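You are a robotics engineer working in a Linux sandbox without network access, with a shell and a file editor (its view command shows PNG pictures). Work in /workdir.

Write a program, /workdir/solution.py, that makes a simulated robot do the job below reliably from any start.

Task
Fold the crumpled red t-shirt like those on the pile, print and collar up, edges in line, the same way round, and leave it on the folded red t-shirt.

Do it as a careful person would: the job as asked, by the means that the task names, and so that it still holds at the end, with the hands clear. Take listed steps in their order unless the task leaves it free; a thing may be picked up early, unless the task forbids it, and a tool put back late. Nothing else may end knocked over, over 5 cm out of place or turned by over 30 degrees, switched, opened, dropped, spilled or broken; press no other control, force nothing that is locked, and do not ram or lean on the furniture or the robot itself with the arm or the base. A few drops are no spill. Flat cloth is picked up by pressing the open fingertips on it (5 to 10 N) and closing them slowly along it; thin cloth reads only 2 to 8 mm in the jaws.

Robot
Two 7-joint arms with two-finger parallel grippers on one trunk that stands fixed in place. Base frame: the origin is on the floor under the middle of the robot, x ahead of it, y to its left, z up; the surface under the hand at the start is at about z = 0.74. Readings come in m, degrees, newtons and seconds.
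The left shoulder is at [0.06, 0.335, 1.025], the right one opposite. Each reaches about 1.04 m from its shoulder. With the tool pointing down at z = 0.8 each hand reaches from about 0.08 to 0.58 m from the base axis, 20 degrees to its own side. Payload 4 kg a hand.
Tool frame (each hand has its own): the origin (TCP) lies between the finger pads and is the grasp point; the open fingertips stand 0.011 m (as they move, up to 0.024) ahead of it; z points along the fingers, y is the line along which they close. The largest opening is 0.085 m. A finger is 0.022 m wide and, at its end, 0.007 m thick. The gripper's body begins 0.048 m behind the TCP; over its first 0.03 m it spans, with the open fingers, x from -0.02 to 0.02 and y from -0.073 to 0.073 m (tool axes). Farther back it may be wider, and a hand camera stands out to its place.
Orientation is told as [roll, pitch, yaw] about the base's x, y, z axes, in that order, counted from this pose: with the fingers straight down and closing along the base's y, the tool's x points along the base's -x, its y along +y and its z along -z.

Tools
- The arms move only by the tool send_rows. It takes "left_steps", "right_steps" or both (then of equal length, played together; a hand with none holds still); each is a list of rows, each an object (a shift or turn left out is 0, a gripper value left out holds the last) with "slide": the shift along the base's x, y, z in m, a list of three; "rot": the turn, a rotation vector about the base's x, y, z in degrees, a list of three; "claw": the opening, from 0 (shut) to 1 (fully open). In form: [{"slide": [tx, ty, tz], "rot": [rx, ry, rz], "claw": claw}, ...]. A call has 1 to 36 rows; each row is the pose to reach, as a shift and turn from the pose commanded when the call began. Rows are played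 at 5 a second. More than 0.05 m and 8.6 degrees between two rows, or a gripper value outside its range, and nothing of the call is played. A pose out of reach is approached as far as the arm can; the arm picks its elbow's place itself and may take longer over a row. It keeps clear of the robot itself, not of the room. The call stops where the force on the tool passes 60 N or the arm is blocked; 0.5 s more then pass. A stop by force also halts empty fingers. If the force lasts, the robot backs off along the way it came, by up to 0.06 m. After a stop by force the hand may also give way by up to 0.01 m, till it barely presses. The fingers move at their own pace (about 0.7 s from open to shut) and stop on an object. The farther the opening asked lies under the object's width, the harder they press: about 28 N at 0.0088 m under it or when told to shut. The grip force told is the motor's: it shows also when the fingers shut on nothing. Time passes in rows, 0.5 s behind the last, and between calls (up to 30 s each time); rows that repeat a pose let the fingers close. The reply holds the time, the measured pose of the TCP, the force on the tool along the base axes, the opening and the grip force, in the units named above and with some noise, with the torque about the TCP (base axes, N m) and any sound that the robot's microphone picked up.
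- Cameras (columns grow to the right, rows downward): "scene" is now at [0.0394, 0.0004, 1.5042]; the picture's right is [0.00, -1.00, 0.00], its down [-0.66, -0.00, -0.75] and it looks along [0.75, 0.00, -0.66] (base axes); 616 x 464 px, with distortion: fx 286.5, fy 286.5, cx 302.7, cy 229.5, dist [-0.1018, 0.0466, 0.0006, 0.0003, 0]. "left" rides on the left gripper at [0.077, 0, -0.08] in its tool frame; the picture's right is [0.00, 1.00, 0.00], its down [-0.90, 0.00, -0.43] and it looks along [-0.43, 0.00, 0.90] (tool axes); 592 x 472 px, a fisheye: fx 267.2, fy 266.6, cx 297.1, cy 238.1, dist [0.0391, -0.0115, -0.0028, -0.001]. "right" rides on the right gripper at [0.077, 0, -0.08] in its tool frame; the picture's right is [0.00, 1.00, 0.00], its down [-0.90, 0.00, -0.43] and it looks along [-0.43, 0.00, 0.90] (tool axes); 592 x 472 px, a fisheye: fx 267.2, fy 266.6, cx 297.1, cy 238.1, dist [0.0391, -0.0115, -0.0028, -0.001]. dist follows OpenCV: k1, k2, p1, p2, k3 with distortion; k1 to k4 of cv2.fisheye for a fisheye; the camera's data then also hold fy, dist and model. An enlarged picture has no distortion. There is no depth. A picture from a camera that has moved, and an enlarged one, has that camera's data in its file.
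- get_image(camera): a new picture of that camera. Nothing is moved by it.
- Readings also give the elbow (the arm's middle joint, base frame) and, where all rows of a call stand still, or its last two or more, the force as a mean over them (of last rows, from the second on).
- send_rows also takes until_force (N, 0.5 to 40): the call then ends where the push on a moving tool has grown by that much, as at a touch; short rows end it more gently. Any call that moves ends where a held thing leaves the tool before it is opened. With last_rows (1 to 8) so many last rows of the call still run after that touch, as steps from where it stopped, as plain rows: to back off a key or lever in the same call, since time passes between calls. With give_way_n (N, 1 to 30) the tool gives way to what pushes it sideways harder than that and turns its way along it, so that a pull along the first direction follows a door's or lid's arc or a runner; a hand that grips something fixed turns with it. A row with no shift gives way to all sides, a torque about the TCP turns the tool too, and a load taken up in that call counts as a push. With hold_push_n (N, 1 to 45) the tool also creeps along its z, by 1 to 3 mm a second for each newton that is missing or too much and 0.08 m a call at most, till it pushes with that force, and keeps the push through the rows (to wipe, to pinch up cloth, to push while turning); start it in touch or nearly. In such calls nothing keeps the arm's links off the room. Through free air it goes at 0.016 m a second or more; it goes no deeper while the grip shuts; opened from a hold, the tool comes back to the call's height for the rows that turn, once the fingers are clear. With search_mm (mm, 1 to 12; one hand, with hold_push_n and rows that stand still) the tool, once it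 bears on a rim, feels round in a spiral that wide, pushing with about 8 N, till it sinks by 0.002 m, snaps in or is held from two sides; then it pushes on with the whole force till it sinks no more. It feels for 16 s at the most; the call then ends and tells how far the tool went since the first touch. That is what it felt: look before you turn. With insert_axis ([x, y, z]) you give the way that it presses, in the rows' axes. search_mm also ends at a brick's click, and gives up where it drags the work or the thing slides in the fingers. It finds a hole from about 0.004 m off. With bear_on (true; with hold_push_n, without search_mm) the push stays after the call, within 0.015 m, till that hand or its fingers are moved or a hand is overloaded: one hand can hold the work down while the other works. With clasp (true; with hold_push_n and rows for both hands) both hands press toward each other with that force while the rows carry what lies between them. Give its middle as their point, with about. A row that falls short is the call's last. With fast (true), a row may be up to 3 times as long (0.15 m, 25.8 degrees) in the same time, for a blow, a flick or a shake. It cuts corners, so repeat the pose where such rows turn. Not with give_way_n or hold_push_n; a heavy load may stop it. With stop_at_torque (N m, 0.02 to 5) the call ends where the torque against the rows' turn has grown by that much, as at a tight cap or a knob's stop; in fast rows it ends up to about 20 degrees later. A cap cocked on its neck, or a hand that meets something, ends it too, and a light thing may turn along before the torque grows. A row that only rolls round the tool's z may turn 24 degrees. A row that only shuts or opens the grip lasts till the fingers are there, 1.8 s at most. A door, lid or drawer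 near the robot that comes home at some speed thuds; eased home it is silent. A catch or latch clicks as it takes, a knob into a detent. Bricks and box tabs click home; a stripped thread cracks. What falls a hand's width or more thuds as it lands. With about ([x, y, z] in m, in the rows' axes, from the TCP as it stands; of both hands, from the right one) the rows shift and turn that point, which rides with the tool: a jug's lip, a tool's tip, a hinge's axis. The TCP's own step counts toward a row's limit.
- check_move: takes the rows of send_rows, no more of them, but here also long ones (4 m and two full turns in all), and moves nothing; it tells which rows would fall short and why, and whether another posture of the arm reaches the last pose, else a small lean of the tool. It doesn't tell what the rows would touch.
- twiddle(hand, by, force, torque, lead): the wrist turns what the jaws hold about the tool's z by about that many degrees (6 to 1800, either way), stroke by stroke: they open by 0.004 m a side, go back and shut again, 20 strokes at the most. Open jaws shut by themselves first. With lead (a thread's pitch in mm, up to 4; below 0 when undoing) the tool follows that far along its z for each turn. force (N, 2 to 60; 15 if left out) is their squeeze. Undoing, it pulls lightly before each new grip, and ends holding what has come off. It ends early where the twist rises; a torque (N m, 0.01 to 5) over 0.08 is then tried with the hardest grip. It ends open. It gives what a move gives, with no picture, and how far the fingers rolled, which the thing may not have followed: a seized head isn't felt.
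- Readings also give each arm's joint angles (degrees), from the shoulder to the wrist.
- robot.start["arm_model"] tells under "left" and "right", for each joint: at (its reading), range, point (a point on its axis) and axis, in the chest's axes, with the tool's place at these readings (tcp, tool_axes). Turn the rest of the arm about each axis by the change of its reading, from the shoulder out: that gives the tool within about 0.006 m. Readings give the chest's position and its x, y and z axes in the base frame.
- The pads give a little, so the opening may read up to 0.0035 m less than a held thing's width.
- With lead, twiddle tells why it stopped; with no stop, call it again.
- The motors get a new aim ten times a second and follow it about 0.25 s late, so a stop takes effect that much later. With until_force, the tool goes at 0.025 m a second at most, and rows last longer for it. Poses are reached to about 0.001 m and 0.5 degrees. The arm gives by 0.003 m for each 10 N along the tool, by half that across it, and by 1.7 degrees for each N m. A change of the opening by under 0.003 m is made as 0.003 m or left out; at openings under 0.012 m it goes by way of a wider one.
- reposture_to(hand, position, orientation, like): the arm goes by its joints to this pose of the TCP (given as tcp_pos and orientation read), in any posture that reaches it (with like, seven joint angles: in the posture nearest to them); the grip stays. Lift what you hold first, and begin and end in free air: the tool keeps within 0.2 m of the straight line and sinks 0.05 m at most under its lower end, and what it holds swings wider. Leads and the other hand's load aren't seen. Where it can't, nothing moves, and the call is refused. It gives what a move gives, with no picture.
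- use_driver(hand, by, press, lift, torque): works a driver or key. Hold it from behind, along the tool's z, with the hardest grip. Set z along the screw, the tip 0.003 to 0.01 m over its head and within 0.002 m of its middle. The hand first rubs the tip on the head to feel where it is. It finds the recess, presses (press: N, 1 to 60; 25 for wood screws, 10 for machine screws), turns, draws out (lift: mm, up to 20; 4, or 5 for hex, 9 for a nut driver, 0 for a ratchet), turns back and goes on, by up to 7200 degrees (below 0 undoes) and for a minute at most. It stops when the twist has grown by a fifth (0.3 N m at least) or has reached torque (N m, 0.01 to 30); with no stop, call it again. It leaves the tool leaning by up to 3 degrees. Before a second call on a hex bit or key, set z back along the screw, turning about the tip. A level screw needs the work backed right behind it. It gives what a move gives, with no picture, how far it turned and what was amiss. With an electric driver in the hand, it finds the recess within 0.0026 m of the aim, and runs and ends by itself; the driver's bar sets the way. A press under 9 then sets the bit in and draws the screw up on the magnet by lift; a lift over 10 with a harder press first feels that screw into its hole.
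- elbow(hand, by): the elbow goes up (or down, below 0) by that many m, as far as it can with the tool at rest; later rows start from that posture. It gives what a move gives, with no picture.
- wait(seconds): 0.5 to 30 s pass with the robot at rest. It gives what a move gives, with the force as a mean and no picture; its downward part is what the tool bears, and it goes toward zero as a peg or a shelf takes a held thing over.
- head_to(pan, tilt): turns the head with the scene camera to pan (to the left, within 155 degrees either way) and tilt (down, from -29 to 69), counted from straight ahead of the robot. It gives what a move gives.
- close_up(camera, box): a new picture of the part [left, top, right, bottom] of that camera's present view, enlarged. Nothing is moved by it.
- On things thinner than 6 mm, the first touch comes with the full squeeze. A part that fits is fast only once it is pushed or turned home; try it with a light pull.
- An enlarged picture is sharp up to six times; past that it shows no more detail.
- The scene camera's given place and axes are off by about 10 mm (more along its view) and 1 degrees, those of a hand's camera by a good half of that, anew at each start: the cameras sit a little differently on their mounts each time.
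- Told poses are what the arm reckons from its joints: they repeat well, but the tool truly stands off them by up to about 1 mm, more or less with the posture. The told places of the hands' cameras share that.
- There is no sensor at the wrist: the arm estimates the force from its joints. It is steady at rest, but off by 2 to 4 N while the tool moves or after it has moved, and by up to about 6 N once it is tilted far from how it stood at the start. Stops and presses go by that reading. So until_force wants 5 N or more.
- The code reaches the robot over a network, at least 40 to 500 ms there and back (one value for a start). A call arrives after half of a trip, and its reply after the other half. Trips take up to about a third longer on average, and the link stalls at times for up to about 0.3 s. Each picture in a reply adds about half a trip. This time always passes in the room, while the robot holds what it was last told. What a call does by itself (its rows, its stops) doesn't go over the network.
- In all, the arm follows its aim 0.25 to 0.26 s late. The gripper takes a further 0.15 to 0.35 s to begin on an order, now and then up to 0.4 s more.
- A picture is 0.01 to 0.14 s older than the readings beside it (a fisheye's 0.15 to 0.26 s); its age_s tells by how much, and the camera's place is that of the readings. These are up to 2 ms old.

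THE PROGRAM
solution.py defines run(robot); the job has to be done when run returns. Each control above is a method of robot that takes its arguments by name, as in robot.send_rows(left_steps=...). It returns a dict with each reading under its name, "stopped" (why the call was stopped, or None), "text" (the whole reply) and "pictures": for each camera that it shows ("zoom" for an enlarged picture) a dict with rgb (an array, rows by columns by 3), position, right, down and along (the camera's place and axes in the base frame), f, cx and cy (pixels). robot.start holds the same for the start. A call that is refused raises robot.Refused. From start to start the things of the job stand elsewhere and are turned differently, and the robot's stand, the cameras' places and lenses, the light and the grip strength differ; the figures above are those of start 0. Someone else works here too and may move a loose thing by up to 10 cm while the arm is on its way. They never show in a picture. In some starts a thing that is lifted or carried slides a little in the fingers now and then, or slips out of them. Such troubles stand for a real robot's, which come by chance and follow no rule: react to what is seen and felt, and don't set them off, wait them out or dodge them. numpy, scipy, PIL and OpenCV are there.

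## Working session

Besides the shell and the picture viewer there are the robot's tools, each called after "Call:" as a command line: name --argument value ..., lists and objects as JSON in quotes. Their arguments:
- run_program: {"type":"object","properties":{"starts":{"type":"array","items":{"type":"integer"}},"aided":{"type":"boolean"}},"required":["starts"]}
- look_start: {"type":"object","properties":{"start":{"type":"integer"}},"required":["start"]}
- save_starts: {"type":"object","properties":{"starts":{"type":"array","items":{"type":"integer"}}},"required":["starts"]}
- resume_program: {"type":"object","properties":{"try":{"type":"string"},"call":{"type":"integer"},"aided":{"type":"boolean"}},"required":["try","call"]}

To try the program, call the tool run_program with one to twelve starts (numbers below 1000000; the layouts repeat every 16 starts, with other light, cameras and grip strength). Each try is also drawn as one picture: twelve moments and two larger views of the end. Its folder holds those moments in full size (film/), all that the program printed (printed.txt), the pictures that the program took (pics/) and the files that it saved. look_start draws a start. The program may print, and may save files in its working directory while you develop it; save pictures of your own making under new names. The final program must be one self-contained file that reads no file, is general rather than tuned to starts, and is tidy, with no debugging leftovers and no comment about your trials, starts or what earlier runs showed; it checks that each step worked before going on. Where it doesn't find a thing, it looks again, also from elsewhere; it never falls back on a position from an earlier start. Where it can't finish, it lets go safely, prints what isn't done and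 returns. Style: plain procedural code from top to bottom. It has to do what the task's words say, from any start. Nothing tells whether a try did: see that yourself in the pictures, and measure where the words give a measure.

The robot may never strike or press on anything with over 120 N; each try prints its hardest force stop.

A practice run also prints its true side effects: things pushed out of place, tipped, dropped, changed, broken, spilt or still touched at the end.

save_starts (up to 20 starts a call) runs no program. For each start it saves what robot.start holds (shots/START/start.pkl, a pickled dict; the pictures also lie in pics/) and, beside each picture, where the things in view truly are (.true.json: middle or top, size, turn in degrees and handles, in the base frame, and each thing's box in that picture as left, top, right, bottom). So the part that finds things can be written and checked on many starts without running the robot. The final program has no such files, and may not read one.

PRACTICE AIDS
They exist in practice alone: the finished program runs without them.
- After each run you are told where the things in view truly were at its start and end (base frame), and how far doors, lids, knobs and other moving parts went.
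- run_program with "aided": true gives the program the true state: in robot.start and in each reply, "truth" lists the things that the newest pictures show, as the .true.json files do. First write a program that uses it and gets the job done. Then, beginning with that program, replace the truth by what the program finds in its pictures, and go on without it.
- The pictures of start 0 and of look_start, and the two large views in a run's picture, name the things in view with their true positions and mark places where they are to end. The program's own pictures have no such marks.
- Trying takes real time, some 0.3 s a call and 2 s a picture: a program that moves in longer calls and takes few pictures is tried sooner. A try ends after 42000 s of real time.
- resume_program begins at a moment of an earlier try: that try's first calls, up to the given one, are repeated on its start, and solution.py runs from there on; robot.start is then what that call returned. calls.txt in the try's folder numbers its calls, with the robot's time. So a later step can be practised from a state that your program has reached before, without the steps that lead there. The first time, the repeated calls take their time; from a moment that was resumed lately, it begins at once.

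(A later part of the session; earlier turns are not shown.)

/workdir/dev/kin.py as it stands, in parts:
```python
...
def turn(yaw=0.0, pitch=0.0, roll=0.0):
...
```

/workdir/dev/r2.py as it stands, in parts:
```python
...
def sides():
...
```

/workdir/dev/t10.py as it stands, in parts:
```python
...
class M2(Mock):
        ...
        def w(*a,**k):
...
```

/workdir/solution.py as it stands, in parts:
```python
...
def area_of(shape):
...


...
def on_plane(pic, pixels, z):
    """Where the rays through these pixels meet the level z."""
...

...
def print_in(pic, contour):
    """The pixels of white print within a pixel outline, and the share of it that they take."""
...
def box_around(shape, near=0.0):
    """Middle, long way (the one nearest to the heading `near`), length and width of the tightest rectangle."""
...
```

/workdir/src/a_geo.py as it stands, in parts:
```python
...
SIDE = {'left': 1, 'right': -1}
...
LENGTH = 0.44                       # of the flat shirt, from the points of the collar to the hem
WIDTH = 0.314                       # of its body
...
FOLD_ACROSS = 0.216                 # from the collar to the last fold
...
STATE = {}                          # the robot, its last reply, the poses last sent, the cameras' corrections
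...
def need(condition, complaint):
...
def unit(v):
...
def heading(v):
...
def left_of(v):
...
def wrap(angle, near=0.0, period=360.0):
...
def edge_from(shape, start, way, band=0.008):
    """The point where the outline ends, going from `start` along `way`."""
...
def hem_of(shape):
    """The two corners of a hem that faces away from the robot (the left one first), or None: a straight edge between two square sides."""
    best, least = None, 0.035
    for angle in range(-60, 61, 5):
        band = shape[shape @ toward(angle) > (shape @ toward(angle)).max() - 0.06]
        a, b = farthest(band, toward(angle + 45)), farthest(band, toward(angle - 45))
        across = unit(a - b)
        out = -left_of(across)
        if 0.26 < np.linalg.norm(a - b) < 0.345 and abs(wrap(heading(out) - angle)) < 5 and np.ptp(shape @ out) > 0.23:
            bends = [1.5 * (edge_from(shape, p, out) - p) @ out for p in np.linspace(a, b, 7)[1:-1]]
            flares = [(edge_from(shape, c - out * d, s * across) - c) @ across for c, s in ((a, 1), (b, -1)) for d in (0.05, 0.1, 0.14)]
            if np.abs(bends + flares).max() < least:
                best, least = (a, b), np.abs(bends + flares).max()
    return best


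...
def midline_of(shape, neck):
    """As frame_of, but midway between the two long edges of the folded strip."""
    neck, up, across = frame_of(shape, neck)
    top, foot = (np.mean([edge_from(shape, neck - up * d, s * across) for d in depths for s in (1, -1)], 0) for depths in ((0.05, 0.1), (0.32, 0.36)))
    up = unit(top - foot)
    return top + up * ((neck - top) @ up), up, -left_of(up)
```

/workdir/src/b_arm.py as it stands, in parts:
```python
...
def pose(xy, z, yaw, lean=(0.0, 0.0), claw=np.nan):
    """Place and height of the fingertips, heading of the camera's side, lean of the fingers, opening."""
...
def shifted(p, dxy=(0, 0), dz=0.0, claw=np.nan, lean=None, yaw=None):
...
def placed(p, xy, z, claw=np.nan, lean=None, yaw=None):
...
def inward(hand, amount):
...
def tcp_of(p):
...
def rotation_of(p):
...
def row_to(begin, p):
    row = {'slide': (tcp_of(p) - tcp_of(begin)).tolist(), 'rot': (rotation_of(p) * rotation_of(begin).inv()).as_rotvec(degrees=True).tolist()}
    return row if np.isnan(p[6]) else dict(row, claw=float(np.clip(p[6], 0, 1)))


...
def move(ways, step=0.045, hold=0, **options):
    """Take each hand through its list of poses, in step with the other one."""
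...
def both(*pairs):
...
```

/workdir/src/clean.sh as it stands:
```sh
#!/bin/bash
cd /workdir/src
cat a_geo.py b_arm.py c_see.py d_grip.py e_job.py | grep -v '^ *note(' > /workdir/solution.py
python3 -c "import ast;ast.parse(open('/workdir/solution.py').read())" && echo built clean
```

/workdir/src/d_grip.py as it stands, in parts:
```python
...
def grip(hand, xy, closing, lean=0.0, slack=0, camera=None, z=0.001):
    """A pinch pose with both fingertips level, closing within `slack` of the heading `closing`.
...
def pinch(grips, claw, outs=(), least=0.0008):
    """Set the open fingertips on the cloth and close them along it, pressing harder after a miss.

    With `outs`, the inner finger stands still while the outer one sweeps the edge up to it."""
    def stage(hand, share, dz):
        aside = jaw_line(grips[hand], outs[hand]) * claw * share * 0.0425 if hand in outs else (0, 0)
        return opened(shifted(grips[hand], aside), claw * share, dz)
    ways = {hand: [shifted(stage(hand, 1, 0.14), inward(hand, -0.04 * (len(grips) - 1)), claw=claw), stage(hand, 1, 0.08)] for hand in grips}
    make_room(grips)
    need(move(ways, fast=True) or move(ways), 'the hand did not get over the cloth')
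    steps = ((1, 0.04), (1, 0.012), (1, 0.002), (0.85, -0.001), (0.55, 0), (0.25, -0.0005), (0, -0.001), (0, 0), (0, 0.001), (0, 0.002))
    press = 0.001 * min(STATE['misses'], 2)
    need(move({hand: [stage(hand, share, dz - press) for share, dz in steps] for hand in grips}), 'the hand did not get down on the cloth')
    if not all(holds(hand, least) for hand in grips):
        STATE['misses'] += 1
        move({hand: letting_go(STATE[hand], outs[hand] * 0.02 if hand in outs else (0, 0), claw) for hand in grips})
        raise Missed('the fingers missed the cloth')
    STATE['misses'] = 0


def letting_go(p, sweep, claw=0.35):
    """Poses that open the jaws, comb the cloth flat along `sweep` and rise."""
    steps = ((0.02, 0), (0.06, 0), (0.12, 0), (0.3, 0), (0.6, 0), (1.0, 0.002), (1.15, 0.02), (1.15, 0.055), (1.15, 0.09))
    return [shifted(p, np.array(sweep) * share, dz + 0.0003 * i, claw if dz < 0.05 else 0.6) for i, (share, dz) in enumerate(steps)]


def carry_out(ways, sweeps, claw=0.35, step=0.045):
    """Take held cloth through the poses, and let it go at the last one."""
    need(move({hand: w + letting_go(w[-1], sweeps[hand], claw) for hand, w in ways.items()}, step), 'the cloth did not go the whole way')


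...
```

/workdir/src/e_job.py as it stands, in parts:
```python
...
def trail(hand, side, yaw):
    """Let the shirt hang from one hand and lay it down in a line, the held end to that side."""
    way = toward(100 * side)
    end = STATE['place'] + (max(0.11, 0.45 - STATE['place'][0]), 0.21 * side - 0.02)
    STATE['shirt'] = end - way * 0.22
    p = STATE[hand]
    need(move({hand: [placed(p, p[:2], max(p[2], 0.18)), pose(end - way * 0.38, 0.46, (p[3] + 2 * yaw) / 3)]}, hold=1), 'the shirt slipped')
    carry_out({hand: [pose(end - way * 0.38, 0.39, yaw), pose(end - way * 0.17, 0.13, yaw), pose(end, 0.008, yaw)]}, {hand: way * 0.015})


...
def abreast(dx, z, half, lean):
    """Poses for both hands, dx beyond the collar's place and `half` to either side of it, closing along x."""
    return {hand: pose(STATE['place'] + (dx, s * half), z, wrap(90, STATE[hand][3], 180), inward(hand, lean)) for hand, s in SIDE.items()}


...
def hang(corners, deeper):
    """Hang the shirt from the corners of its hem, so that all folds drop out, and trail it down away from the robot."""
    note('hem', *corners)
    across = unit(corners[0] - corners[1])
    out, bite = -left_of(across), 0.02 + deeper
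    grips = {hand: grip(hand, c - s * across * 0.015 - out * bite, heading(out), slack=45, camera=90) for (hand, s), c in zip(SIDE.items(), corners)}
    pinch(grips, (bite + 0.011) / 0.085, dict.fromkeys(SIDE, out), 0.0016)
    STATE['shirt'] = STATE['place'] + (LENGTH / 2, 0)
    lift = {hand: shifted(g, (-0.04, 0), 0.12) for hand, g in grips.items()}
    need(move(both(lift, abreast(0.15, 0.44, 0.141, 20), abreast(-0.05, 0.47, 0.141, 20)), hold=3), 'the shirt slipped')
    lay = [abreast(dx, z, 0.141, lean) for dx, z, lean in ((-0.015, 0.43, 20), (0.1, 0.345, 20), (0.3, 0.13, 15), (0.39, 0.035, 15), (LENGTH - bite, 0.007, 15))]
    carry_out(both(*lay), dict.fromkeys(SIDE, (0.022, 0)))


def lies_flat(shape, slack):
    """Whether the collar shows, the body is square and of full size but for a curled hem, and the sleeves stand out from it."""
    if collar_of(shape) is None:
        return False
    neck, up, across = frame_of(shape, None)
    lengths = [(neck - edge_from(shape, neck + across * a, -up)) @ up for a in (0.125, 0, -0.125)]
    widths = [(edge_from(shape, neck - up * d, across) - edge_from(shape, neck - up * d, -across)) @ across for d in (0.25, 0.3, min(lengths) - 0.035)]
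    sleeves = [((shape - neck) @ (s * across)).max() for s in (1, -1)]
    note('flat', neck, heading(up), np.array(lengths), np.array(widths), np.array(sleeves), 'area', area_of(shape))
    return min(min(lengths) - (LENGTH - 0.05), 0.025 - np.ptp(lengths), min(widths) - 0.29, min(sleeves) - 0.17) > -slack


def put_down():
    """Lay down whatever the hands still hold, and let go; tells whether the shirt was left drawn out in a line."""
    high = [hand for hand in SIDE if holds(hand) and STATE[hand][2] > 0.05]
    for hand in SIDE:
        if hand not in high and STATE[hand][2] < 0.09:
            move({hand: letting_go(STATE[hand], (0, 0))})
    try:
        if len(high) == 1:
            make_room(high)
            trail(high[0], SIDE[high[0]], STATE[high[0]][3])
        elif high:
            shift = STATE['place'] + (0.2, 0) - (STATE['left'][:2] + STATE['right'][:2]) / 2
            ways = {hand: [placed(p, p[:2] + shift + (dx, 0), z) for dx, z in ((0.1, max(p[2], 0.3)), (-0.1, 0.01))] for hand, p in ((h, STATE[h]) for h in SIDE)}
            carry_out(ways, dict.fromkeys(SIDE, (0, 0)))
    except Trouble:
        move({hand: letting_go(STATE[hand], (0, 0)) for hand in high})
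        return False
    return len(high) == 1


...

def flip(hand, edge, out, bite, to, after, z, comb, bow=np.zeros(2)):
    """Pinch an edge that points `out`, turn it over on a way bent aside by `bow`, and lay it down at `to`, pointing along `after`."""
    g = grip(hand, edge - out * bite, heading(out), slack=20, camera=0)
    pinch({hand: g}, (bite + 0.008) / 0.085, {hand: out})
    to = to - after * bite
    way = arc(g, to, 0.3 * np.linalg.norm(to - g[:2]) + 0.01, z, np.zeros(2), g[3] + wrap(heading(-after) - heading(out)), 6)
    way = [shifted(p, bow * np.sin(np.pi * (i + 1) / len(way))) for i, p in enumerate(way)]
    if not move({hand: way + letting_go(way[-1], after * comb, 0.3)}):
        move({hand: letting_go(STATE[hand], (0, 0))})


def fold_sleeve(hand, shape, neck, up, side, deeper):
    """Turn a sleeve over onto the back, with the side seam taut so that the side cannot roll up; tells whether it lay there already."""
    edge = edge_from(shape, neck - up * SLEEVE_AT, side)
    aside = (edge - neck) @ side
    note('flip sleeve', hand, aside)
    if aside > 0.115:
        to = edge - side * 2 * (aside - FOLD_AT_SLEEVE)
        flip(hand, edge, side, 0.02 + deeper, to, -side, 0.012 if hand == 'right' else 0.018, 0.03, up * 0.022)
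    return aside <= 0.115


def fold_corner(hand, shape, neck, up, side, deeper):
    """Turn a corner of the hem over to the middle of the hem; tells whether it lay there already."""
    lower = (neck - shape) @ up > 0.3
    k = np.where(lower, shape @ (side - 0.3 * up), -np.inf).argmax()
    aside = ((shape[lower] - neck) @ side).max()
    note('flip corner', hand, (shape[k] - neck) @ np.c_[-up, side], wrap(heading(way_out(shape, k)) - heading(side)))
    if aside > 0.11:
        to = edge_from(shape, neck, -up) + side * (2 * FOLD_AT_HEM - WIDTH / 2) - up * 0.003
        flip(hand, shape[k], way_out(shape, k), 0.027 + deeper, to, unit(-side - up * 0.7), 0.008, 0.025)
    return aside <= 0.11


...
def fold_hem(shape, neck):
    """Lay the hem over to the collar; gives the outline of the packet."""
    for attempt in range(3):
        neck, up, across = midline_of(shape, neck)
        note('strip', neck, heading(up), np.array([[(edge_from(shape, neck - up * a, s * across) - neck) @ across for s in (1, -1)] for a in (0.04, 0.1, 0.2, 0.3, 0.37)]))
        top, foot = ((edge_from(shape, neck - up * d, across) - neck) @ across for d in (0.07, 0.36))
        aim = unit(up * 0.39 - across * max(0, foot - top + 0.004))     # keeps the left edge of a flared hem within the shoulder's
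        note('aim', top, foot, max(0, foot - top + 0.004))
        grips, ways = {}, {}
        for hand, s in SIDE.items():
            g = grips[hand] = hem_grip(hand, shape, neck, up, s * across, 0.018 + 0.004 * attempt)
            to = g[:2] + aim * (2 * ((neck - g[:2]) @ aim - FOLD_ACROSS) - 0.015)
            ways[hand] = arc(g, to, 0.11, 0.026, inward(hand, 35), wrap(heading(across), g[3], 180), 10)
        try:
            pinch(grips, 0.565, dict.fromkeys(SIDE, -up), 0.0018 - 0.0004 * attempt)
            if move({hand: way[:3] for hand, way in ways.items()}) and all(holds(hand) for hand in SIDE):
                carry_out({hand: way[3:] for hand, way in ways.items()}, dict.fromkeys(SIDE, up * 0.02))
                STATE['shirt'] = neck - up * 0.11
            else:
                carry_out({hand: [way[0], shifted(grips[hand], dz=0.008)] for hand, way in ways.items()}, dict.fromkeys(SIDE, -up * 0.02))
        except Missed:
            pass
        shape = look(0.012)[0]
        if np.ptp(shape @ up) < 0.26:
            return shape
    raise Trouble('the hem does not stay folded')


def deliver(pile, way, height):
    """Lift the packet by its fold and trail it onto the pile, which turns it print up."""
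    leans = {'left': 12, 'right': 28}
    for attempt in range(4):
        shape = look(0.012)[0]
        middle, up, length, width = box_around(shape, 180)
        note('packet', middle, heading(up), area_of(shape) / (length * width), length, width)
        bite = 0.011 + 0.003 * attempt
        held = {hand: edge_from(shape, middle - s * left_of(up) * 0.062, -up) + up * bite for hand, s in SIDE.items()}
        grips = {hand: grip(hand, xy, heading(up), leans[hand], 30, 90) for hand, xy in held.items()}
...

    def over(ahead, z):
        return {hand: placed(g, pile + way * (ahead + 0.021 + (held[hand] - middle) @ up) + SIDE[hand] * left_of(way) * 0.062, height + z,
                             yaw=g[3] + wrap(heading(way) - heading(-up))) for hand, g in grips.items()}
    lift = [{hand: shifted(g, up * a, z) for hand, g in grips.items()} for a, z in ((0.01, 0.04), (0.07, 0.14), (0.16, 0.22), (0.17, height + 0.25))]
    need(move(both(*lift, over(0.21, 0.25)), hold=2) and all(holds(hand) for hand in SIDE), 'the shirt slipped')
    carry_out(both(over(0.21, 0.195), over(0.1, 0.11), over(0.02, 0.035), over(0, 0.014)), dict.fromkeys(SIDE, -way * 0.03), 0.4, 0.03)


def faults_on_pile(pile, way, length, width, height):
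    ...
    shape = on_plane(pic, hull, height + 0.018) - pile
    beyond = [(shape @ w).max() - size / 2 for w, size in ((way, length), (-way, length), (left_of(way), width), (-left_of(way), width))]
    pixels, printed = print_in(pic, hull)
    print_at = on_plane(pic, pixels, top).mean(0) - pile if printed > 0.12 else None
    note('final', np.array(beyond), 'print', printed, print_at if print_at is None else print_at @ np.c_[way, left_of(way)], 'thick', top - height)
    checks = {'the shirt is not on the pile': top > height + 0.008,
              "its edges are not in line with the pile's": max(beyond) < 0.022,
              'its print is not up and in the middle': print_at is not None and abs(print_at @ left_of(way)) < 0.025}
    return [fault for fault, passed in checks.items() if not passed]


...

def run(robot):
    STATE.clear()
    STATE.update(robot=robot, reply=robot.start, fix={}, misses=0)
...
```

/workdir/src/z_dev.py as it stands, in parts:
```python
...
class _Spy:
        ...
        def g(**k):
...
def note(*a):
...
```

```bash
cd /workdir; cp -r src src_052; cd src; python3 - <<'E'
def sub(f, pairs):
    s=open(f).read()
    for a,b in pairs:
        assert s.count(a)==1,(f,a,s.count(a))
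        s=s.replace(a,b)
    open(f,'w').write(s)
sub('a_geo.py',[
('''    """The two corners of a hem that faces away from the robot (the left one first), or None: a straight edge between two square sides."""''',
 '''    """The corners of a straight hem with square sides that faces away from the robot (the left one first), or None."""'''),
('''            flares = [(edge_from(shape, c - out * d, s * across) - c) @ across for c, s in ((a, 1), (b, -1)) for d in (0.05, 0.1, 0.14)]''',
 '''            flares = [(edge_from(shape, c - out * d, s * across) - c) @ across
                      for c, s in ((a, 1), (b, -1)) for d in (0.05, 0.1, 0.14)]'''),
('''    top, foot = (np.mean([edge_from(shape, neck - up * d, s * across) for d in depths for s in (1, -1)], 0) for depths in ((0.05, 0.1), (0.32, 0.36)))''',
 '''    top, foot = (np.mean([edge_from(shape, neck - up * d, s * across) for d in depths for s in (1, -1)], 0)
                 for depths in ((0.05, 0.1), (0.32, 0.36)))'''),
])
sub('b_arm.py',[
('''    row = {'slide': (tcp_of(p) - tcp_of(begin)).tolist(), 'rot': (rotation_of(p) * rotation_of(begin).inv()).as_rotvec(degrees=True).tolist()}''',
 '''    turn = rotation_of(p) * rotation_of(begin).inv()
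    row = {'slide': (tcp_of(p) - tcp_of(begin)).tolist(), 'rot': turn.as_rotvec(degrees=True).tolist()}'''),
])
sub('d_grip.py',[
('''    ways = {hand: [shifted(stage(hand, 1, 0.14), inward(hand, -0.04 * (len(grips) - 1)), claw=claw), stage(hand, 1, 0.08)] for hand in grips}''',
 '''    apart = 0.04 * (len(grips) - 1)
    ways = {hand: [shifted(stage(hand, 1, 0.14), inward(hand, -apart), claw=claw), stage(hand, 1, 0.08)] for hand in grips}'''),
('''    steps = ((1, 0.04), (1, 0.012), (1, 0.002), (0.85, -0.001), (0.55, 0), (0.25, -0.0005), (0, -0.001), (0, 0), (0, 0.001), (0, 0.002))
    press = 0.001 * min(STATE['misses'], 2)
    need(move({hand: [stage(hand, share, dz - press) for share, dz in steps] for hand in grips}), 'the hand did not get down on the cloth')''',
 '''    steps = ((1, 0.04), (1, 0.012), (1, 0.002), (0.85, -0.001), (0.55, 0), (0.25, -0.0005),
             (0, -0.001), (0, 0), (0, 0.001), (0, 0.002))
    press = 0.001 * min(STATE['misses'], 2)
    ways = {hand: [stage(hand, share, dz - press) for share, dz in steps] for hand in grips}
    need(move(ways), 'the hand did not get down on the cloth')'''),
('''    return [shifted(p, np.array(sweep) * share, dz + 0.0003 * i, claw if dz < 0.05 else 0.6) for i, (share, dz) in enumerate(steps)]''',
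 '''    return [shifted(p, np.array(sweep) * share, dz + 0.0003 * i, claw if dz < 0.05 else 0.6)
            for i, (share, dz) in enumerate(steps)]'''),
('''    need(move({hand: w + letting_go(w[-1], sweeps[hand], claw) for hand, w in ways.items()}, step), 'the cloth did not go the whole way')''',
 '''    ways = {hand: way + letting_go(way[-1], sweeps[hand], claw) for hand, way in ways.items()}
    need(move(ways, step), 'the cloth did not go the whole way')'''),
])
sub('e_job.py',[
('''    need(move({hand: [placed(p, p[:2], max(p[2], 0.18)), pose(end - way * 0.38, 0.46, (p[3] + 2 * yaw) / 3)]}, hold=1), 'the shirt slipped')
    carry_out({hand: [pose(end - way * 0.38, 0.39, yaw), pose(end - way * 0.17, 0.13, yaw), pose(end, 0.008, yaw)]}, {hand: way * 0.015})''',
 '''    lift = [placed(p, p[:2], max(p[2], 0.18)), pose(end - way * 0.38, 0.46, (p[3] + 2 * yaw) / 3)]
    need(move({hand: lift}, hold=1), 'the shirt slipped')
    lay = [pose(end - way * back, z, yaw) for back, z in ((0.38, 0.39), (0.17, 0.13), (0, 0.008))]
    carry_out({hand: lay}, {hand: way * 0.015})'''),
('''    return {hand: pose(STATE['place'] + (dx, s * half), z, wrap(90, STATE[hand][3], 180), inward(hand, lean)) for hand, s in SIDE.items()}''',
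 '''    return {hand: pose(STATE['place'] + (dx, s * half), z, wrap(90, STATE[hand][3], 180), inward(hand, lean))
            for hand, s in SIDE.items()}'''),
('''    grips = {hand: grip(hand, c - s * across * 0.015 - out * bite, heading(out), slack=45, camera=90) for (hand, s), c in zip(SIDE.items(), corners)}''',
 '''    grips = {hand: grip(hand, c - s * across * 0.015 - out * bite, heading(out), slack=45, camera=90)
             for (hand, s), c in zip(SIDE.items(), corners)}'''),
('''    lay = [abreast(dx, z, 0.141, lean) for dx, z, lean in ((-0.015, 0.43, 20), (0.1, 0.345, 20), (0.3, 0.13, 15), (0.39, 0.035, 15), (LENGTH - bite, 0.007, 15))]
    carry_out(both(*lay), dict.fromkeys(SIDE, (0.022, 0)))''',
 '''    lay = ((-0.015, 0.43, 20), (0.1, 0.345, 20), (0.3, 0.13, 15), (0.39, 0.035, 15), (LENGTH - bite, 0.007, 15))
    carry_out(both(*[abreast(dx, z, half, lean) for dx, z, lean in lay]), dict.fromkeys(SIDE, (0.022, 0)))'''),
('''abreast(0.15, 0.44, 0.141, 20), abreast(-0.05, 0.47, 0.141, 20))''','''abreast(0.15, 0.44, half, 20), abreast(-0.05, 0.47, half, 20))'''),
('''    out, bite = -left_of(across), 0.02 + deeper
''','''    out, bite, half = -left_of(across), 0.02 + deeper, WIDTH / 2 - 0.016
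'''),
('''    widths = [(edge_from(shape, neck - up * d, across) - edge_from(shape, neck - up * d, -across)) @ across for d in (0.25, 0.3, min(lengths) - 0.035)]''',
 '''    widths = [(edge_from(shape, neck - up * d, across) - edge_from(shape, neck - up * d, -across)) @ across
              for d in (0.25, 0.3, min(lengths) - 0.035)]'''),
('''            ways = {hand: [placed(p, p[:2] + shift + (dx, 0), z) for dx, z in ((0.1, max(p[2], 0.3)), (-0.1, 0.01))] for hand, p in ((h, STATE[h]) for h in SIDE)}
''','''            ways = {}
            for hand in SIDE:
                p = shifted(STATE[hand], shift)
                ways[hand] = [placed(p, p[:2] + (0.1, 0), max(p[2], 0.3)), placed(p, p[:2] - (0.1, 0), 0.01)]
'''),
('''def flip(hand, edge, out, bite, to, after, z, comb, bow=np.zeros(2)):
    """Pinch an edge that points `out`, turn it over on a way bent aside by `bow`, and lay it down at `to`, pointing along `after`."""''',
 '''def flip(hand, edge, out, bite, to, after, z, comb, bow=(0, 0)):
    """Pinch an edge that points `out`, turn it over, and lay it down at `to`, pointing along `after`.

    The hand's way is bent aside by `bow`; it lets go at the height z, and combs on for the length `comb`."""'''),
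('''shifted(p, bow * np.sin(''','''shifted(p, np.array(bow) * np.sin('''),
('''    """Turn a sleeve over onto the back, with the side seam taut so that the side cannot roll up; tells whether it lay there already."""''',
 '''    """Turn a sleeve over onto the back, keeping the side seam taut; tells whether it lay there already."""'''),
('''    lower = (neck - shape) @ up > 0.3
''','''    lower = (neck - shape) @ up > 0.3
    need(lower.any(), 'the shirt no longer lies flat')
'''),
('''        top, foot = ((edge_from(shape, neck - up * d, across) - neck) @ across for d in (0.07, 0.36))
        aim = unit(up * 0.39 - across * max(0, foot - top + 0.004))     # keeps the left edge of a flared hem within the shoulder's
        note('aim', top, foot, max(0, foot - top + 0.004))
''',''),
('''            to = g[:2] + aim * (2 * ((neck - g[:2]) @ aim - FOLD_ACROSS) - 0.015)''',
 '''            to = g[:2] + up * (2 * ((neck - g[:2]) @ up - FOLD_ACROSS) - 0.015)'''),
('''                carry_out({hand: [way[0], shifted(grips[hand], dz=0.008)] for hand, way in ways.items()}, dict.fromkeys(SIDE, -up * 0.02))''',
 '''                back = {hand: [way[0], shifted(grips[hand], dz=0.008)] for hand, way in ways.items()}
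                carry_out(back, dict.fromkeys(SIDE, -up * 0.02))'''),
('''        return {hand: placed(g, pile + way * (ahead + 0.021 + (held[hand] - middle) @ up) + SIDE[hand] * left_of(way) * 0.062, height + z,
                             yaw=g[3] + wrap(heading(way) - heading(-up))) for hand, g in grips.items()}
    lift = [{hand: shifted(g, up * a, z) for hand, g in grips.items()} for a, z in ((0.01, 0.04), (0.07, 0.14), (0.16, 0.22), (0.17, height + 0.25))]''',
 '''        return {hand: placed(g, pile + way * (ahead + 0.021 + (held[hand] - middle) @ up) + SIDE[hand] * left_of(way) * half,
                             height + z, yaw=g[3] + wrap(heading(way) - heading(-up))) for hand, g in grips.items()}
    lift = [{hand: shifted(g, up * a, z) for hand, g in grips.items()}
            for a, z in ((0.01, 0.04), (0.07, 0.14), (0.16, 0.22), (0.17, height + 0.25))]'''),
('''    leans = {'left': 12, 'right': 28}
''','''    leans, half = {'left': 12, 'right': 28}, 0.062
'''),
('''middle - s * left_of(up) * 0.062, -up)''','''middle - s * left_of(up) * half, -up)'''),
('''    carry_out(both(over(0.21, 0.195), over(0.1, 0.11), over(0.02, 0.035), over(0, 0.014)), dict.fromkeys(SIDE, -way * 0.03), 0.4, 0.03)''',
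 '''    lay = both(over(0.21, 0.195), over(0.1, 0.11), over(0.02, 0.035), over(0, 0.014))
    carry_out(lay, dict.fromkeys(SIDE, -way * 0.03), 0.4, 0.03)'''),
('''    beyond = [(shape @ w).max() - size / 2 for w, size in ((way, length), (-way, length), (left_of(way), width), (-left_of(way), width))]
    pixels, printed = print_in(pic, hull)
    print_at = on_plane(pic, pixels, top).mean(0) - pile if printed > 0.12 else None
    note('final', np.array(beyond), 'print', printed, print_at if print_at is None else print_at @ np.c_[way, left_of(way)], 'thick', top - height)
    checks = {'the shirt is not on the pile': top > height + 0.008,
              "its edges are not in line with the pile's": max(beyond) < 0.022,
              'its print is not up and in the middle': print_at is not None and abs(print_at @ left_of(way)) < 0.025}
''','''    beyond = [(shape @ (s * w)).max() - size / 2 for w, size in ((way, length), (left_of(way), width)) for s in (1, -1)]
    pixels, printed = print_in(pic, hull)
    if printed <= 0.12:
        return ['its print is not up']
    print_at = on_plane(pic, pixels, top).mean(0) - pile
    note('final', np.array(beyond), 'print', printed, print_at @ np.c_[way, left_of(way)], 'thick', top - height)
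    checks = {'the shirt is not on the pile': top > height + 0.008,
              "its edges are not in line with the pile's": max(beyond) < 0.022,
              'its print is not in the middle': abs(print_at @ left_of(way)) < 0.025,
              'it is not the same way round as the pile': print_at @ way < (beyond[0] - beyond[1]) / 2 + 0.005}
'''),
('''def run(robot):
    STATE.clear()''','''# ---------------------------------------------------------------- the job

def run(robot):
    STATE.clear()'''),
('''def deliver(pile, way, height):''','''# ---------------------------------------------------------------- onto the pile

def deliver(pile, way, height):'''),
])
E
./mk.sh d_grip.py e_job.py z_dev.py; cd ../dev; timeout 500 python3 t10.py 0 8 2>&1 | tail -12; cd ../src; ./clean.sh; awk 'length>130{print length": "$0}' ../solution.py; wc ../solution.py
python3 - <<'E'
import ast,re,builtins
s=open('/workdir/solution.py').read(); t=ast.parse(s)
defs=[n.name for n in t.body if isinstance(n,(ast.FunctionDef,ast.ClassDef))]+[n.targets[0].id for n in t.body if isinstance(n,ast.Assign)]
names=[n.id for n in ast.walk(t) if isinstance(n,ast.Name) and isinstance(n.ctx,ast.Load)]
print('unused',[d for d in defs if d not in names])
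for f in t.body:
    if isinstance(f,ast.FunctionDef):
        st={n.id for n in ast.walk(f) if isinstance(n,ast.Name) and isinstance(n.ctx,ast.Store)}|{a.arg for n in ast.walk(f) if isinstance(n,ast.arguments) for a in n.args+[x for x in (n.vararg,n.kwarg) if x]}|{n.name for n in ast.walk(f) if isinstance(n,(ast.FunctionDef,ast.ExceptHandler)) and n.name}
        ld={n.id for n in ast.walk(f) if isinstance(n,ast.Name) and isinstance(n.ctx,ast.Load)}
        u=st-ld-{'_',f.name}; und=ld-st-set(defs)-set(dir(builtins))-{'cv2','np','least_squares','cKDTree','Rotation'}
        if u or und: print(f.name,'unused',u,'undefined',und)
E
```

```text
built
start 0
the shirt lies folded on the pile
  t 162 calls 63
start 8
the shirt lies folded on the pile
  t 160 calls 63
built clean
  958  5892 43850 ../solution.py
unused ['run']
deliver unused {'length', 'width'} undefined set()
```

```bash
cd /workdir/src; python3 - <<'E'
s=open('e_job.py').read()
s=s.replace("""        middle, up, length, width = box_around(shape, 180)
        note('packet', middle, heading(up), area_of(shape) / (length * width), length, width)
""","""        middle, up = box_around(shape, 180)[:2]
        note('packet', middle, heading(up), *box_around(shape, 180)[2:])
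""")
open('e_job.py','w').write(s)
E
./clean.sh; grep -n "note\|open(\|log" ../solution.py; sed -n '/^def put_down/,/^def lay_flat/p' ../solution.py; sed -n '/^def fold_hem/,$p' ../solution.py; cp ../solution.py /workdir/src/final_053.py
```

```text
built clean
375:    mask = cv2.morphologyEx((r > 0.72 * level).astype(np.uint8), cv2.MORPH_OPEN, np.ones((3, 3)))
443:    tone = np.log(rgb + 8)
462:        return np.r_[0.5 * np.sign(d) * np.sqrt(np.log1p(d * d)), f]
def put_down():
    """Lay down whatever the hands still hold, and let go; tells whether the shirt was left drawn out in a line."""
    high = [hand for hand in SIDE if holds(hand) and STATE[hand][2] > 0.05]
    for hand in SIDE:
        if hand not in high and STATE[hand][2] < 0.09:
            move({hand: letting_go(STATE[hand], (0, 0))})
    try:
        if len(high) == 1:
            make_room(high)
            trail(high[0], SIDE[high[0]], STATE[high[0]][3])
        elif high:
            shift = STATE['place'] + (0.2, 0) - (STATE['left'][:2] + STATE['right'][:2]) / 2
            ways = {}
            for hand in SIDE:
                p = shifted(STATE[hand], shift)
                ways[hand] = [placed(p, p[:2] + (0.1, 0), max(p[2], 0.3)), placed(p, p[:2] - (0.1, 0), 0.01)]
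            carry_out(ways, dict.fromkeys(SIDE, (0, 0)))
    except Trouble:
        move({hand: letting_go(STATE[hand], (0, 0)) for hand in high})
        return False
    return len(high) == 1


def lay_flat():
def fold_hem(shape, neck):
    """Lay the hem over to the collar; gives the outline of the packet."""
    for attempt in range(3):
        neck, up, across = midline_of(shape, neck)
        grips, ways = {}, {}
        for hand, s in SIDE.items():
            g = grips[hand] = hem_grip(hand, shape, neck, up, s * across, 0.018 + 0.004 * attempt)
            to = g[:2] + up * (2 * ((neck - g[:2]) @ up - FOLD_ACROSS) - 0.015)
            ways[hand] = arc(g, to, 0.11, 0.026, inward(hand, 35), wrap(heading(across), g[3], 180), 10)
        try:
            pinch(grips, 0.565, dict.fromkeys(SIDE, -up), 0.0018 - 0.0004 * attempt)
            if move({hand: way[:3] for hand, way in ways.items()}) and all(holds(hand) for hand in SIDE):
                carry_out({hand: way[3:] for hand, way in ways.items()}, dict.fromkeys(SIDE, up * 0.02))
                STATE['shirt'] = neck - up * 0.11
            else:
                back = {hand: [way[0], shifted(grips[hand], dz=0.008)] for hand, way in ways.items()}
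                carry_out(back, dict.fromkeys(SIDE, -up * 0.02))
        except Missed:
            pass
        shape = look(0.012)[0]
        if np.ptp(shape @ up) < 0.26:
            return shape
    raise Trouble('the hem does not stay folded')


# ---------------------------------------------------------------- onto the pile

def deliver(pile, way, height):
    """Lift the packet by its fold and trail it onto the pile, which turns it print up."""
    leans, half = {'left': 12, 'right': 28}, 0.062
    for attempt in range(4):
        shape = look(0.012)[0]
        middle, up = box_around(shape, 180)[:2]
        bite = 0.011 + 0.003 * attempt
        held = {hand: edge_from(shape, middle - s * left_of(up) * half, -up) + up * bite for hand, s in SIDE.items()}
        grips = {hand: grip(hand, xy, heading(up), leans[hand], 30, 90) for hand, xy in held.items()}
        try:
            pinch(grips, (bite + 0.0125) / 0.0425, least=0.0058 - 0.001 * attempt)
            break
        except Missed:
            need(attempt < 3, 'the fingers get no hold on the folded shirt')

    def over(ahead, z):
        return {hand: placed(g, pile + way * (ahead + 0.021 + (held[hand] - middle) @ up) + SIDE[hand] * left_of(way) * half,
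                             height + z, yaw=g[3] + wrap(heading(way) - heading(-up))) for hand, g in grips.items()}
    lift = [{hand: shifted(g, up * a, z) for hand, g in grips.items()}
            for a, z in ((0.01, 0.04), (0.07, 0.14), (0.16, 0.22), (0.17, height + 0.25))]
    need(move(both(*lift, over(0.21, 0.25)), hold=2) and all(holds(hand) for hand in SIDE), 'the shirt slipped')
    lay = both(over(0.21, 0.195), over(0.1, 0.11), over(0.02, 0.035), over(0, 0.014))
    carry_out(lay, dict.fromkeys(SIDE, -way * 0.03), 0.4, 0.03)


def faults_on_pile(pile, way, length, width, height):
    """What is amiss with the shirt as it lies on the pile."""
    pic, hull, top = pile_from_above()
    STATE['pile'] = pile
    shape = on_plane(pic, hull, height + 0.018) - pile
    beyond = [(shape @ (s * w)).max() - size / 2 for w, size in ((way, length), (left_of(way), width)) for s in (1, -1)]
    pixels, printed = print_in(pic, hull)
    if printed <= 0.12:
        return ['its print is not up']
    print_at = on_plane(pic, pixels, top).mean(0) - pile
    checks = {'the shirt is not on the pile': top > height + 0.008,
              "its edges are not in line with the pile's": max(beyond) < 0.022,
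              'its print is not in the middle': abs(print_at @ left_of(way)) < 0.025,
              'it is not the same way round as the pile': print_at @ way < (beyond[0] - beyond[1]) / 2 + 0.005}
    return [fault for fault, passed in checks.items() if not passed]


def take_back(pile, way, height):
    """Lift whatever lies loose on the pile, and draw it out on the table."""
    for ahead in (0.07, -0.07, 0.0):
        g = grip('left', pile + way * ahead, heading(way) + 90, slack=45, z=height + 0.003)
        try:
            pinch({'left': g}, 0.6, least=0.0016)
            trail('left', 1, -20)
            return
        except Missed:
            pass


# ---------------------------------------------------------------- the job

def run(robot):
    STATE.clear()
    STATE.update(robot=robot, reply=robot.start, fix={}, misses=0)
    for hand, s in SIDE.items():
        STATE[hand] = measured(hand, azimuth(hand, robot.start[hand + '_tcp_pos']) - s * robot.start[hand + '_joint angles'][6])
    on_pile = False
    for attempts_left in (2, 1, 0):
        try:
            if on_pile:
                take_back(pile, way, height)
                on_pile = False
            find_shirts()
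            if 'place' not in STATE:
                choose_place()
            neck = np.mean(collar_of(lay_flat()), 0)
            calibrate('left')
            calibrate('right')
            fold_hem(*fold_sides(neck))
            pile, way, length, width, height = measure_pile()
            on_pile = True
            deliver(pile, way, height)
            faults = faults_on_pile(pile, way, length, width, height)
        except Trouble as trouble:
            faults = [str(trouble)]
            put_down()
        if not faults:
            break
        if attempts_left:
            print('trying again:', '; '.join(faults))
    make_room([])
    print('not done: ' + '; '.join(faults) if faults else 'the shirt lies folded on the pile')
```

Call:
run_program --starts '[193,194,195,196,197,199,200,201,203,205,207,208]'

```text
start 193: the program ran to its end; ended at 221 s after 97 calls; force stops 0; side effects: none; picture: runs/053_start193/film.png
truly, at the start (base frame, m): red pile top [0.516, 0.32, 0.794], turned -90.0 degrees; red t-shirt middle [0.579, -0.314, 0.766], its own corners (two of the hem, then the upper outer ends) [[0.578, -0.333, 0.741], [0.622, -0.283, 0.741], [0.65, -0.25, 0.745], [0.53, -0.399, 0.741]], the middle of its top edge [0.688, -0.278, 0.741], 24% lying open; folded red t-shirt middle [0.511, 0.316, 0.783], turned -89.0 degrees; folded red t-shirt middle [0.521, 0.32, 0.762], turned -91.0 degrees; shirt board middle [0.516, 0.32, 0.746], turned -90.0 degrees
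truly, at the end (base frame, m): red pile top [0.516, 0.32, 0.794], turned -90.0 degrees; red t-shirt middle [0.505, 0.312, 0.808], its own corners (two of the hem, then the upper outer ends) [[0.591, 0.375, 0.799], [0.555, 0.281, 0.812], [0.531, 0.278, 0.816], [0.537, 0.33, 0.802]], the middle of its top edge [0.623, 0.317, 0.795], 28% lying open; folded red t-shirt middle [0.511, 0.315, 0.783], turned -89.0 degrees; folded red t-shirt middle [0.521, 0.32, 0.762], turned -91.0 degrees; shirt board middle [0.516, 0.32, 0.746], turned -90.0 degrees
the shirt lies folded on the pile

start 194: the program ran to its end; ended at 218 s after 94 calls; force stops 0; side effects: none; picture: runs/053_start194/film.png
truly, at the start (base frame, m): red pile top [0.516, 0.32, 0.794], turned -90.0 degrees; red t-shirt middle [0.544, -0.339, 0.766], its own corners (two of the hem, then the upper outer ends) [[0.545, -0.358, 0.741], [0.583, -0.303, 0.741], [0.606, -0.268, 0.745], [0.505, -0.43, 0.741]], the middle of its top edge [0.648, -0.29, 0.741], 24% lying open; folded red t-shirt middle [0.511, 0.316, 0.783], turned -89.0 degrees; folded red t-shirt middle [0.521, 0.32, 0.762], turned -91.0 degrees; shirt board middle [0.516, 0.32, 0.746], turned -90.0 degrees
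truly, at the end (base frame, m): red pile top [0.516, 0.32, 0.794], turned -90.0 degrees; red t-shirt middle [0.506, 0.315, 0.809], its own corners (two of the hem, then the upper outer ends) [[0.598, 0.358, 0.798], [0.578, 0.289, 0.798], [0.549, 0.281, 0.805], [0.526, 0.331, 0.804]], the middle of its top edge [0.624, 0.315, 0.795], 26% lying open; folded red t-shirt middle [0.511, 0.315, 0.783], turned -89.0 degrees; folded red t-shirt middle [0.521, 0.32, 0.762], turned -91.0 degrees; shirt board middle [0.516, 0.32, 0.746], turned -90.0 degrees
the shirt lies folded on the pile

start 195: the program ran to its end; ended at 205 s after 92 calls; force stops 0; side effects: none; picture: runs/053_start195/film.png
truly, at the start (base frame, m): red pile top [0.516, 0.32, 0.794], turned -90.0 degrees; red t-shirt middle [0.516, -0.38, 0.766], its own corners (two of the hem, then the upper outer ends) [[0.506, -0.396, 0.741], [0.569, -0.374, 0.741], [0.608, -0.359, 0.745], [0.431, -0.431, 0.741]], the middle of its top edge [0.629, -0.401, 0.741], 24% lying open; folded red t-shirt middle [0.511, 0.315, 0.783], turned -89.0 degrees; folded red t-shirt middle [0.521, 0.319, 0.762], turned -91.0 degrees; shirt board middle [0.516, 0.32, 0.746], turned -90.0 degrees
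truly, at the end (base frame, m): red pile top [0.516, 0.32, 0.794], turned -90.0 degrees; red t-shirt middle [0.513, 0.311, 0.808], its own corners (two of the hem, then the upper outer ends) [[0.607, 0.352, 0.802], [0.58, 0.277, 0.81], [0.539, 0.279, 0.816], [0.541, 0.335, 0.801]], the middle of its top edge [0.626, 0.304, 0.792], 27% lying open; folded red t-shirt middle [0.511, 0.315, 0.783], turned -89.0 degrees; folded red t-shirt middle [0.521, 0.319, 0.762], turned -91.0 degrees; shirt board middle [0.516, 0.32, 0.746], turned -90.0 degrees
the shirt lies folded on the pile

start 196: the program ran to its end; ended at 224 s after 98 calls; force stops 0; side effects: none; picture: runs/053_start196/film.png
truly, at the start (base frame, m): red pile top [0.565, 0.365, 0.794], turned -91.0 degrees; red t-shirt middle [0.601, -0.26, 0.766], its own corners (two of the hem, then the upper outer ends) [[0.597, -0.279, 0.741], [0.649, -0.237, 0.741], [0.682, -0.21, 0.745], [0.538, -0.336, 0.741]], the middle of its top edge [0.715, -0.243, 0.741], 24% lying open; folded red t-shirt middle [0.559, 0.36, 0.783], turned -90.0 degrees; folded red t-shirt middle [0.569, 0.363, 0.762], turned -93.0 degrees; shirt board middle [0.565, 0.365, 0.746], turned -91.0 degrees
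truly, at the end (base frame, m): red pile top [0.565, 0.365, 0.794], turned -92.0 degrees; red t-shirt middle [0.554, 0.358, 0.808], its own corners (two of the hem, then the upper outer ends) [[0.629, 0.399, 0.803], [0.589, 0.351, 0.805], [0.611, 0.324, 0.795], [0.591, 0.377, 0.808]], the middle of its top edge [0.679, 0.352, 0.789], 29% lying open; folded red t-shirt middle [0.559, 0.36, 0.783], turned -90.0 degrees; folded red t-shirt middle [0.569, 0.363, 0.762], turned -93.0 degrees; shirt board middle [0.565, 0.365, 0.746], turned -91.0 degrees
the shirt lies folded on the pile

start 197: the program ran to its end; ended at 206 s after 94 calls; force stops 0; side effects: none; picture: runs/053_start197/film.png
truly, at the start (base frame, m): red pile top [0.516, 0.52, 0.794], turned -90.0 degrees; red t-shirt middle [0.533, -0.163, 0.766], its own corners (two of the hem, then the upper outer ends) [[0.531, -0.182, 0.741], [0.578, -0.135, 0.741], [0.608, -0.104, 0.745], [0.479, -0.246, 0.741]], the middle of its top edge [0.644, -0.134, 0.741], 24% lying open; folded red t-shirt middle [0.511, 0.515, 0.783], turned -89.0 degrees; folded red t-shirt middle [0.521, 0.519, 0.762], turned -91.0 degrees; shirt board middle [0.516, 0.52, 0.746], turned -90.0 degrees
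truly, at the end (base frame, m): red pile top [0.516, 0.52, 0.794], turned -90.0 degrees; red t-shirt middle [0.507, 0.516, 0.81], its own corners (two of the hem, then the upper outer ends) [[0.577, 0.57, 0.802], [0.559, 0.485, 0.802], [0.55, 0.487, 0.819], [0.521, 0.565, 0.813]], the middle of its top edge [0.625, 0.518, 0.797], 28% lying open; folded red t-shirt middle [0.511, 0.515, 0.783], turned -89.0 degrees; folded red t-shirt middle [0.521, 0.519, 0.762], turned -91.0 degrees; shirt board middle [0.516, 0.52, 0.746], turned -90.0 degrees
the shirt lies folded on the pile

start 199: the program ran to its end; ended at 216 s after 92 calls; force stops 0; side effects: none; picture: runs/053_start199/film.png
truly, at the start (base frame, m): red pile top [0.566, 0.37, 0.794], turned -90.0 degrees; red t-shirt middle [0.526, -0.3, 0.766], its own corners (two of the hem, then the upper outer ends) [[0.523, -0.318, 0.741], [0.572, -0.272, 0.741], [0.602, -0.243, 0.745], [0.469, -0.38, 0.741]], the middle of its top edge [0.638, -0.273, 0.741], 24% lying open; folded red t-shirt middle [0.561, 0.365, 0.783], turned -89.0 degrees; folded red t-shirt middle [0.571, 0.369, 0.762], turned -91.0 degrees; shirt board middle [0.566, 0.37, 0.746], turned -90.0 degrees
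truly, at the end (base frame, m): red pile top [0.566, 0.37, 0.794], turned -90.0 degrees; red t-shirt middle [0.557, 0.366, 0.808], its own corners (two of the hem, then the upper outer ends) [[0.63, 0.392, 0.807], [0.643, 0.332, 0.803], [0.582, 0.334, 0.802], [0.598, 0.401, 0.81]], the middle of its top edge [0.674, 0.36, 0.795], 26% lying open; folded red t-shirt middle [0.561, 0.365, 0.783], turned -89.0 degrees; folded red t-shirt middle [0.571, 0.369, 0.762], turned -91.0 degrees; shirt board middle [0.566, 0.37, 0.746], turned -90.0 degrees
the shirt lies folded on the pile

start 200: the program ran to its end; ended at 208 s after 92 calls; force stops 0; side effects: none; picture: runs/053_start200/film.png
truly, at the start (base frame, m): red pile top [0.615, 0.34, 0.794], turned -98.0 degrees; red t-shirt middle [0.588, -0.369, 0.766], its own corners (two of the hem, then the upper outer ends) [[0.582, -0.387, 0.741], [0.639, -0.352, 0.741], [0.674, -0.33, 0.745], [0.516, -0.437, 0.741]], the middle of its top edge [0.703, -0.367, 0.741], 24% lying open; folded red t-shirt middle [0.609, 0.336, 0.783], turned -97.0 degrees; folded red t-shirt middle [0.619, 0.333, 0.762], turned -99.0 degrees; shirt board middle [0.615, 0.34, 0.746], turned -98.0 degrees
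truly, at the end (base frame, m): red pile top [0.615, 0.34, 0.794], turned -98.0 degrees; red t-shirt middle [0.614, 0.337, 0.808], its own corners (two of the hem, then the upper outer ends) [[0.705, 0.398, 0.795], [0.673, 0.304, 0.805], [0.671, 0.29, 0.803], [0.668, 0.342, 0.801]], the middle of its top edge [0.727, 0.312, 0.786], 28% lying open; folded red t-shirt middle [0.609, 0.336, 0.783], turned -97.0 degrees; folded red t-shirt middle [0.619, 0.333, 0.762], turned -99.0 degrees; shirt board middle [0.615, 0.34, 0.746], turned -98.0 degrees
the shirt lies folded on the pile

start 201: the program ran to its end; ended at 221 s after 93 calls; force stops 0; side effects: none; picture: runs/053_start201/film.png
truly, at the start (base frame, m): red pile top [0.515, 0.288, 0.794], turned -93.0 degrees; red t-shirt middle [0.527, -0.272, 0.766], its own corners (two of the hem, then the upper outer ends) [[0.524, -0.29, 0.741], [0.575, -0.247, 0.741], [0.607, -0.22, 0.745], [0.466, -0.349, 0.741]], the middle of its top edge [0.641, -0.252, 0.741], 24% lying open; folded red t-shirt middle [0.51, 0.284, 0.783], turned -92.0 degrees; folded red t-shirt middle [0.52, 0.285, 0.762], turned -94.0 degrees; shirt board middle [0.515, 0.288, 0.746], turned -93.0 degrees
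truly, at the end (base frame, m): red pile top [0.515, 0.288, 0.794], turned -93.0 degrees; red t-shirt middle [0.5, 0.284, 0.809], its own corners (two of the hem, then the upper outer ends) [[0.597, 0.321, 0.803], [0.573, 0.26, 0.811], [0.53, 0.235, 0.816], [0.519, 0.318, 0.807]], the middle of its top edge [0.611, 0.279, 0.795], 26% lying open; folded red t-shirt middle [0.51, 0.284, 0.783], turned -92.0 degrees; folded red t-shirt middle [0.52, 0.285, 0.762], turned -94.0 degrees; shirt board middle [0.515, 0.288, 0.746], turned -93.0 degrees
the shirt lies folded on the pile

start 203: the program ran to its end; ended at 225 s after 94 calls; force stops 0; side effects: none; picture: runs/053_start203/film.png
truly, at the start (base frame, m): red pile top [0.516, 0.52, 0.794], turned -90.0 degrees; red t-shirt middle [0.573, -0.181, 0.766], its own corners (two of the hem, then the upper outer ends) [[0.565, -0.198, 0.741], [0.625, -0.169, 0.741], [0.663, -0.151, 0.745], [0.494, -0.24, 0.741]], the middle of its top edge [0.688, -0.191, 0.741], 24% lying open; folded red t-shirt middle [0.511, 0.515, 0.783], turned -89.0 degrees; folded red t-shirt middle [0.521, 0.519, 0.762], turned -91.0 degrees; shirt board middle [0.516, 0.52, 0.746], turned -90.0 degrees
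truly, at the end (base frame, m): red pile top [0.516, 0.52, 0.794], turned -90.0 degrees; red t-shirt middle [0.498, 0.515, 0.81], its own corners (two of the hem, then the upper outer ends) [[0.596, 0.54, 0.807], [0.566, 0.501, 0.816], [0.52, 0.476, 0.823], [0.531, 0.488, 0.822]], the middle of its top edge [0.61, 0.517, 0.804], 25% lying open; folded red t-shirt middle [0.511, 0.515, 0.783], turned -89.0 degrees; folded red t-shirt middle [0.521, 0.519, 0.762], turned -91.0 degrees; shirt board middle [0.516, 0.52, 0.746], turned -90.0 degrees
the shirt lies folded on the pile

start 205: the program ran to its end; ended at 235 s after 95 calls; force stops 0; side effects: none; picture: runs/053_start205/film.png
truly, at the start (base frame, m): red pile top [0.516, 0.52, 0.794], turned -90.0 degrees; red t-shirt middle [0.534, -0.149, 0.766], its own corners (two of the hem, then the upper outer ends) [[0.534, -0.168, 0.741], [0.577, -0.117, 0.741], [0.604, -0.085, 0.745], [0.486, -0.235, 0.741]], the middle of its top edge [0.643, -0.111, 0.741], 24% lying open; folded red t-shirt middle [0.511, 0.515, 0.783], turned -89.0 degrees; folded red t-shirt middle [0.521, 0.519, 0.762], turned -91.0 degrees; shirt board middle [0.516, 0.52, 0.746], turned -90.0 degrees
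truly, at the end (base frame, m): red pile top [0.516, 0.52, 0.794], turned -90.0 degrees; red t-shirt middle [0.51, 0.518, 0.808], its own corners (two of the hem, then the upper outer ends) [[0.596, 0.573, 0.8], [0.558, 0.491, 0.809], [0.538, 0.491, 0.803], [0.556, 0.538, 0.807]], the middle of its top edge [0.624, 0.509, 0.795], 28% lying open; folded red t-shirt middle [0.511, 0.515, 0.783], turned -89.0 degrees; folded red t-shirt middle [0.521, 0.519, 0.762], turned -91.0 degrees; shirt board middle [0.516, 0.52, 0.746], turned -90.0 degrees
the shirt lies folded on the pile

start 207: the program ran to its end; ended at 208 s after 93 calls; force stops 0; side effects: none; picture: runs/053_start207/film.png
truly, at the start (base frame, m): red pile top [0.516, 0.42, 0.794], turned -90.0 degrees; red t-shirt middle [0.502, -0.209, 0.766], its own corners (two of the hem, then the upper outer ends) [[0.493, -0.225, 0.741], [0.555, -0.2, 0.741], [0.594, -0.183, 0.745], [0.42, -0.264, 0.741]], the middle of its top edge [0.616, -0.224, 0.741], 24% lying open; folded red t-shirt middle [0.511, 0.416, 0.783], turned -89.0 degrees; folded red t-shirt middle [0.521, 0.42, 0.762], turned -91.0 degrees; shirt board middle [0.516, 0.42, 0.746], turned -90.0 degrees
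truly, at the end (base frame, m): red pile top [0.516, 0.42, 0.794], turned -90.0 degrees; red t-shirt middle [0.501, 0.413, 0.808], its own corners (two of the hem, then the upper outer ends) [[0.589, 0.438, 0.8], [0.572, 0.388, 0.805], [0.553, 0.372, 0.806], [0.506, 0.442, 0.805]], the middle of its top edge [0.62, 0.414, 0.795], 28% lying open; folded red t-shirt middle [0.511, 0.416, 0.783], turned -89.0 degrees; folded red t-shirt middle [0.521, 0.42, 0.762], turned -91.0 degrees; shirt board middle [0.516, 0.42, 0.746], turned -90.0 degrees
the shirt lies folded on the pile

start 208: the program ran to its end; ended at 231 s after 106 calls; force stops 0; side effects: none; picture: runs/053_start208/film.png
truly, at the start (base frame, m): red pile top [0.666, 0.37, 0.794], turned -90.0 degrees; red t-shirt middle [0.627, -0.26, 0.766], its own corners (two of the hem, then the upper outer ends) [[0.62, -0.277, 0.741], [0.679, -0.247, 0.741], [0.717, -0.228, 0.745], [0.55, -0.321, 0.741]], the middle of its top edge [0.742, -0.267, 0.741], 24% lying open; folded red t-shirt middle [0.661, 0.365, 0.783], turned -89.0 degrees; folded red t-shirt middle [0.671, 0.369, 0.762], turned -91.0 degrees; shirt board middle [0.666, 0.37, 0.746], turned -90.0 degrees
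truly, at the end (base frame, m): red pile top [0.666, 0.37, 0.794], turned -90.0 degrees; red t-shirt middle [0.658, 0.371, 0.807], its own corners (two of the hem, then the upper outer ends) [[0.73, 0.417, 0.803], [0.746, 0.34, 0.8], [0.682, 0.349, 0.801], [0.67, 0.401, 0.805]], the middle of its top edge [0.775, 0.387, 0.794], 28% lying open; folded red t-shirt middle [0.661, 0.365, 0.783], turned -89.0 degrees; folded red t-shirt middle [0.671, 0.369, 0.762], turned -91.0 degrees; shirt board middle [0.666, 0.37, 0.746], turned -90.0 degrees
the shirt lies folded on the pile
```

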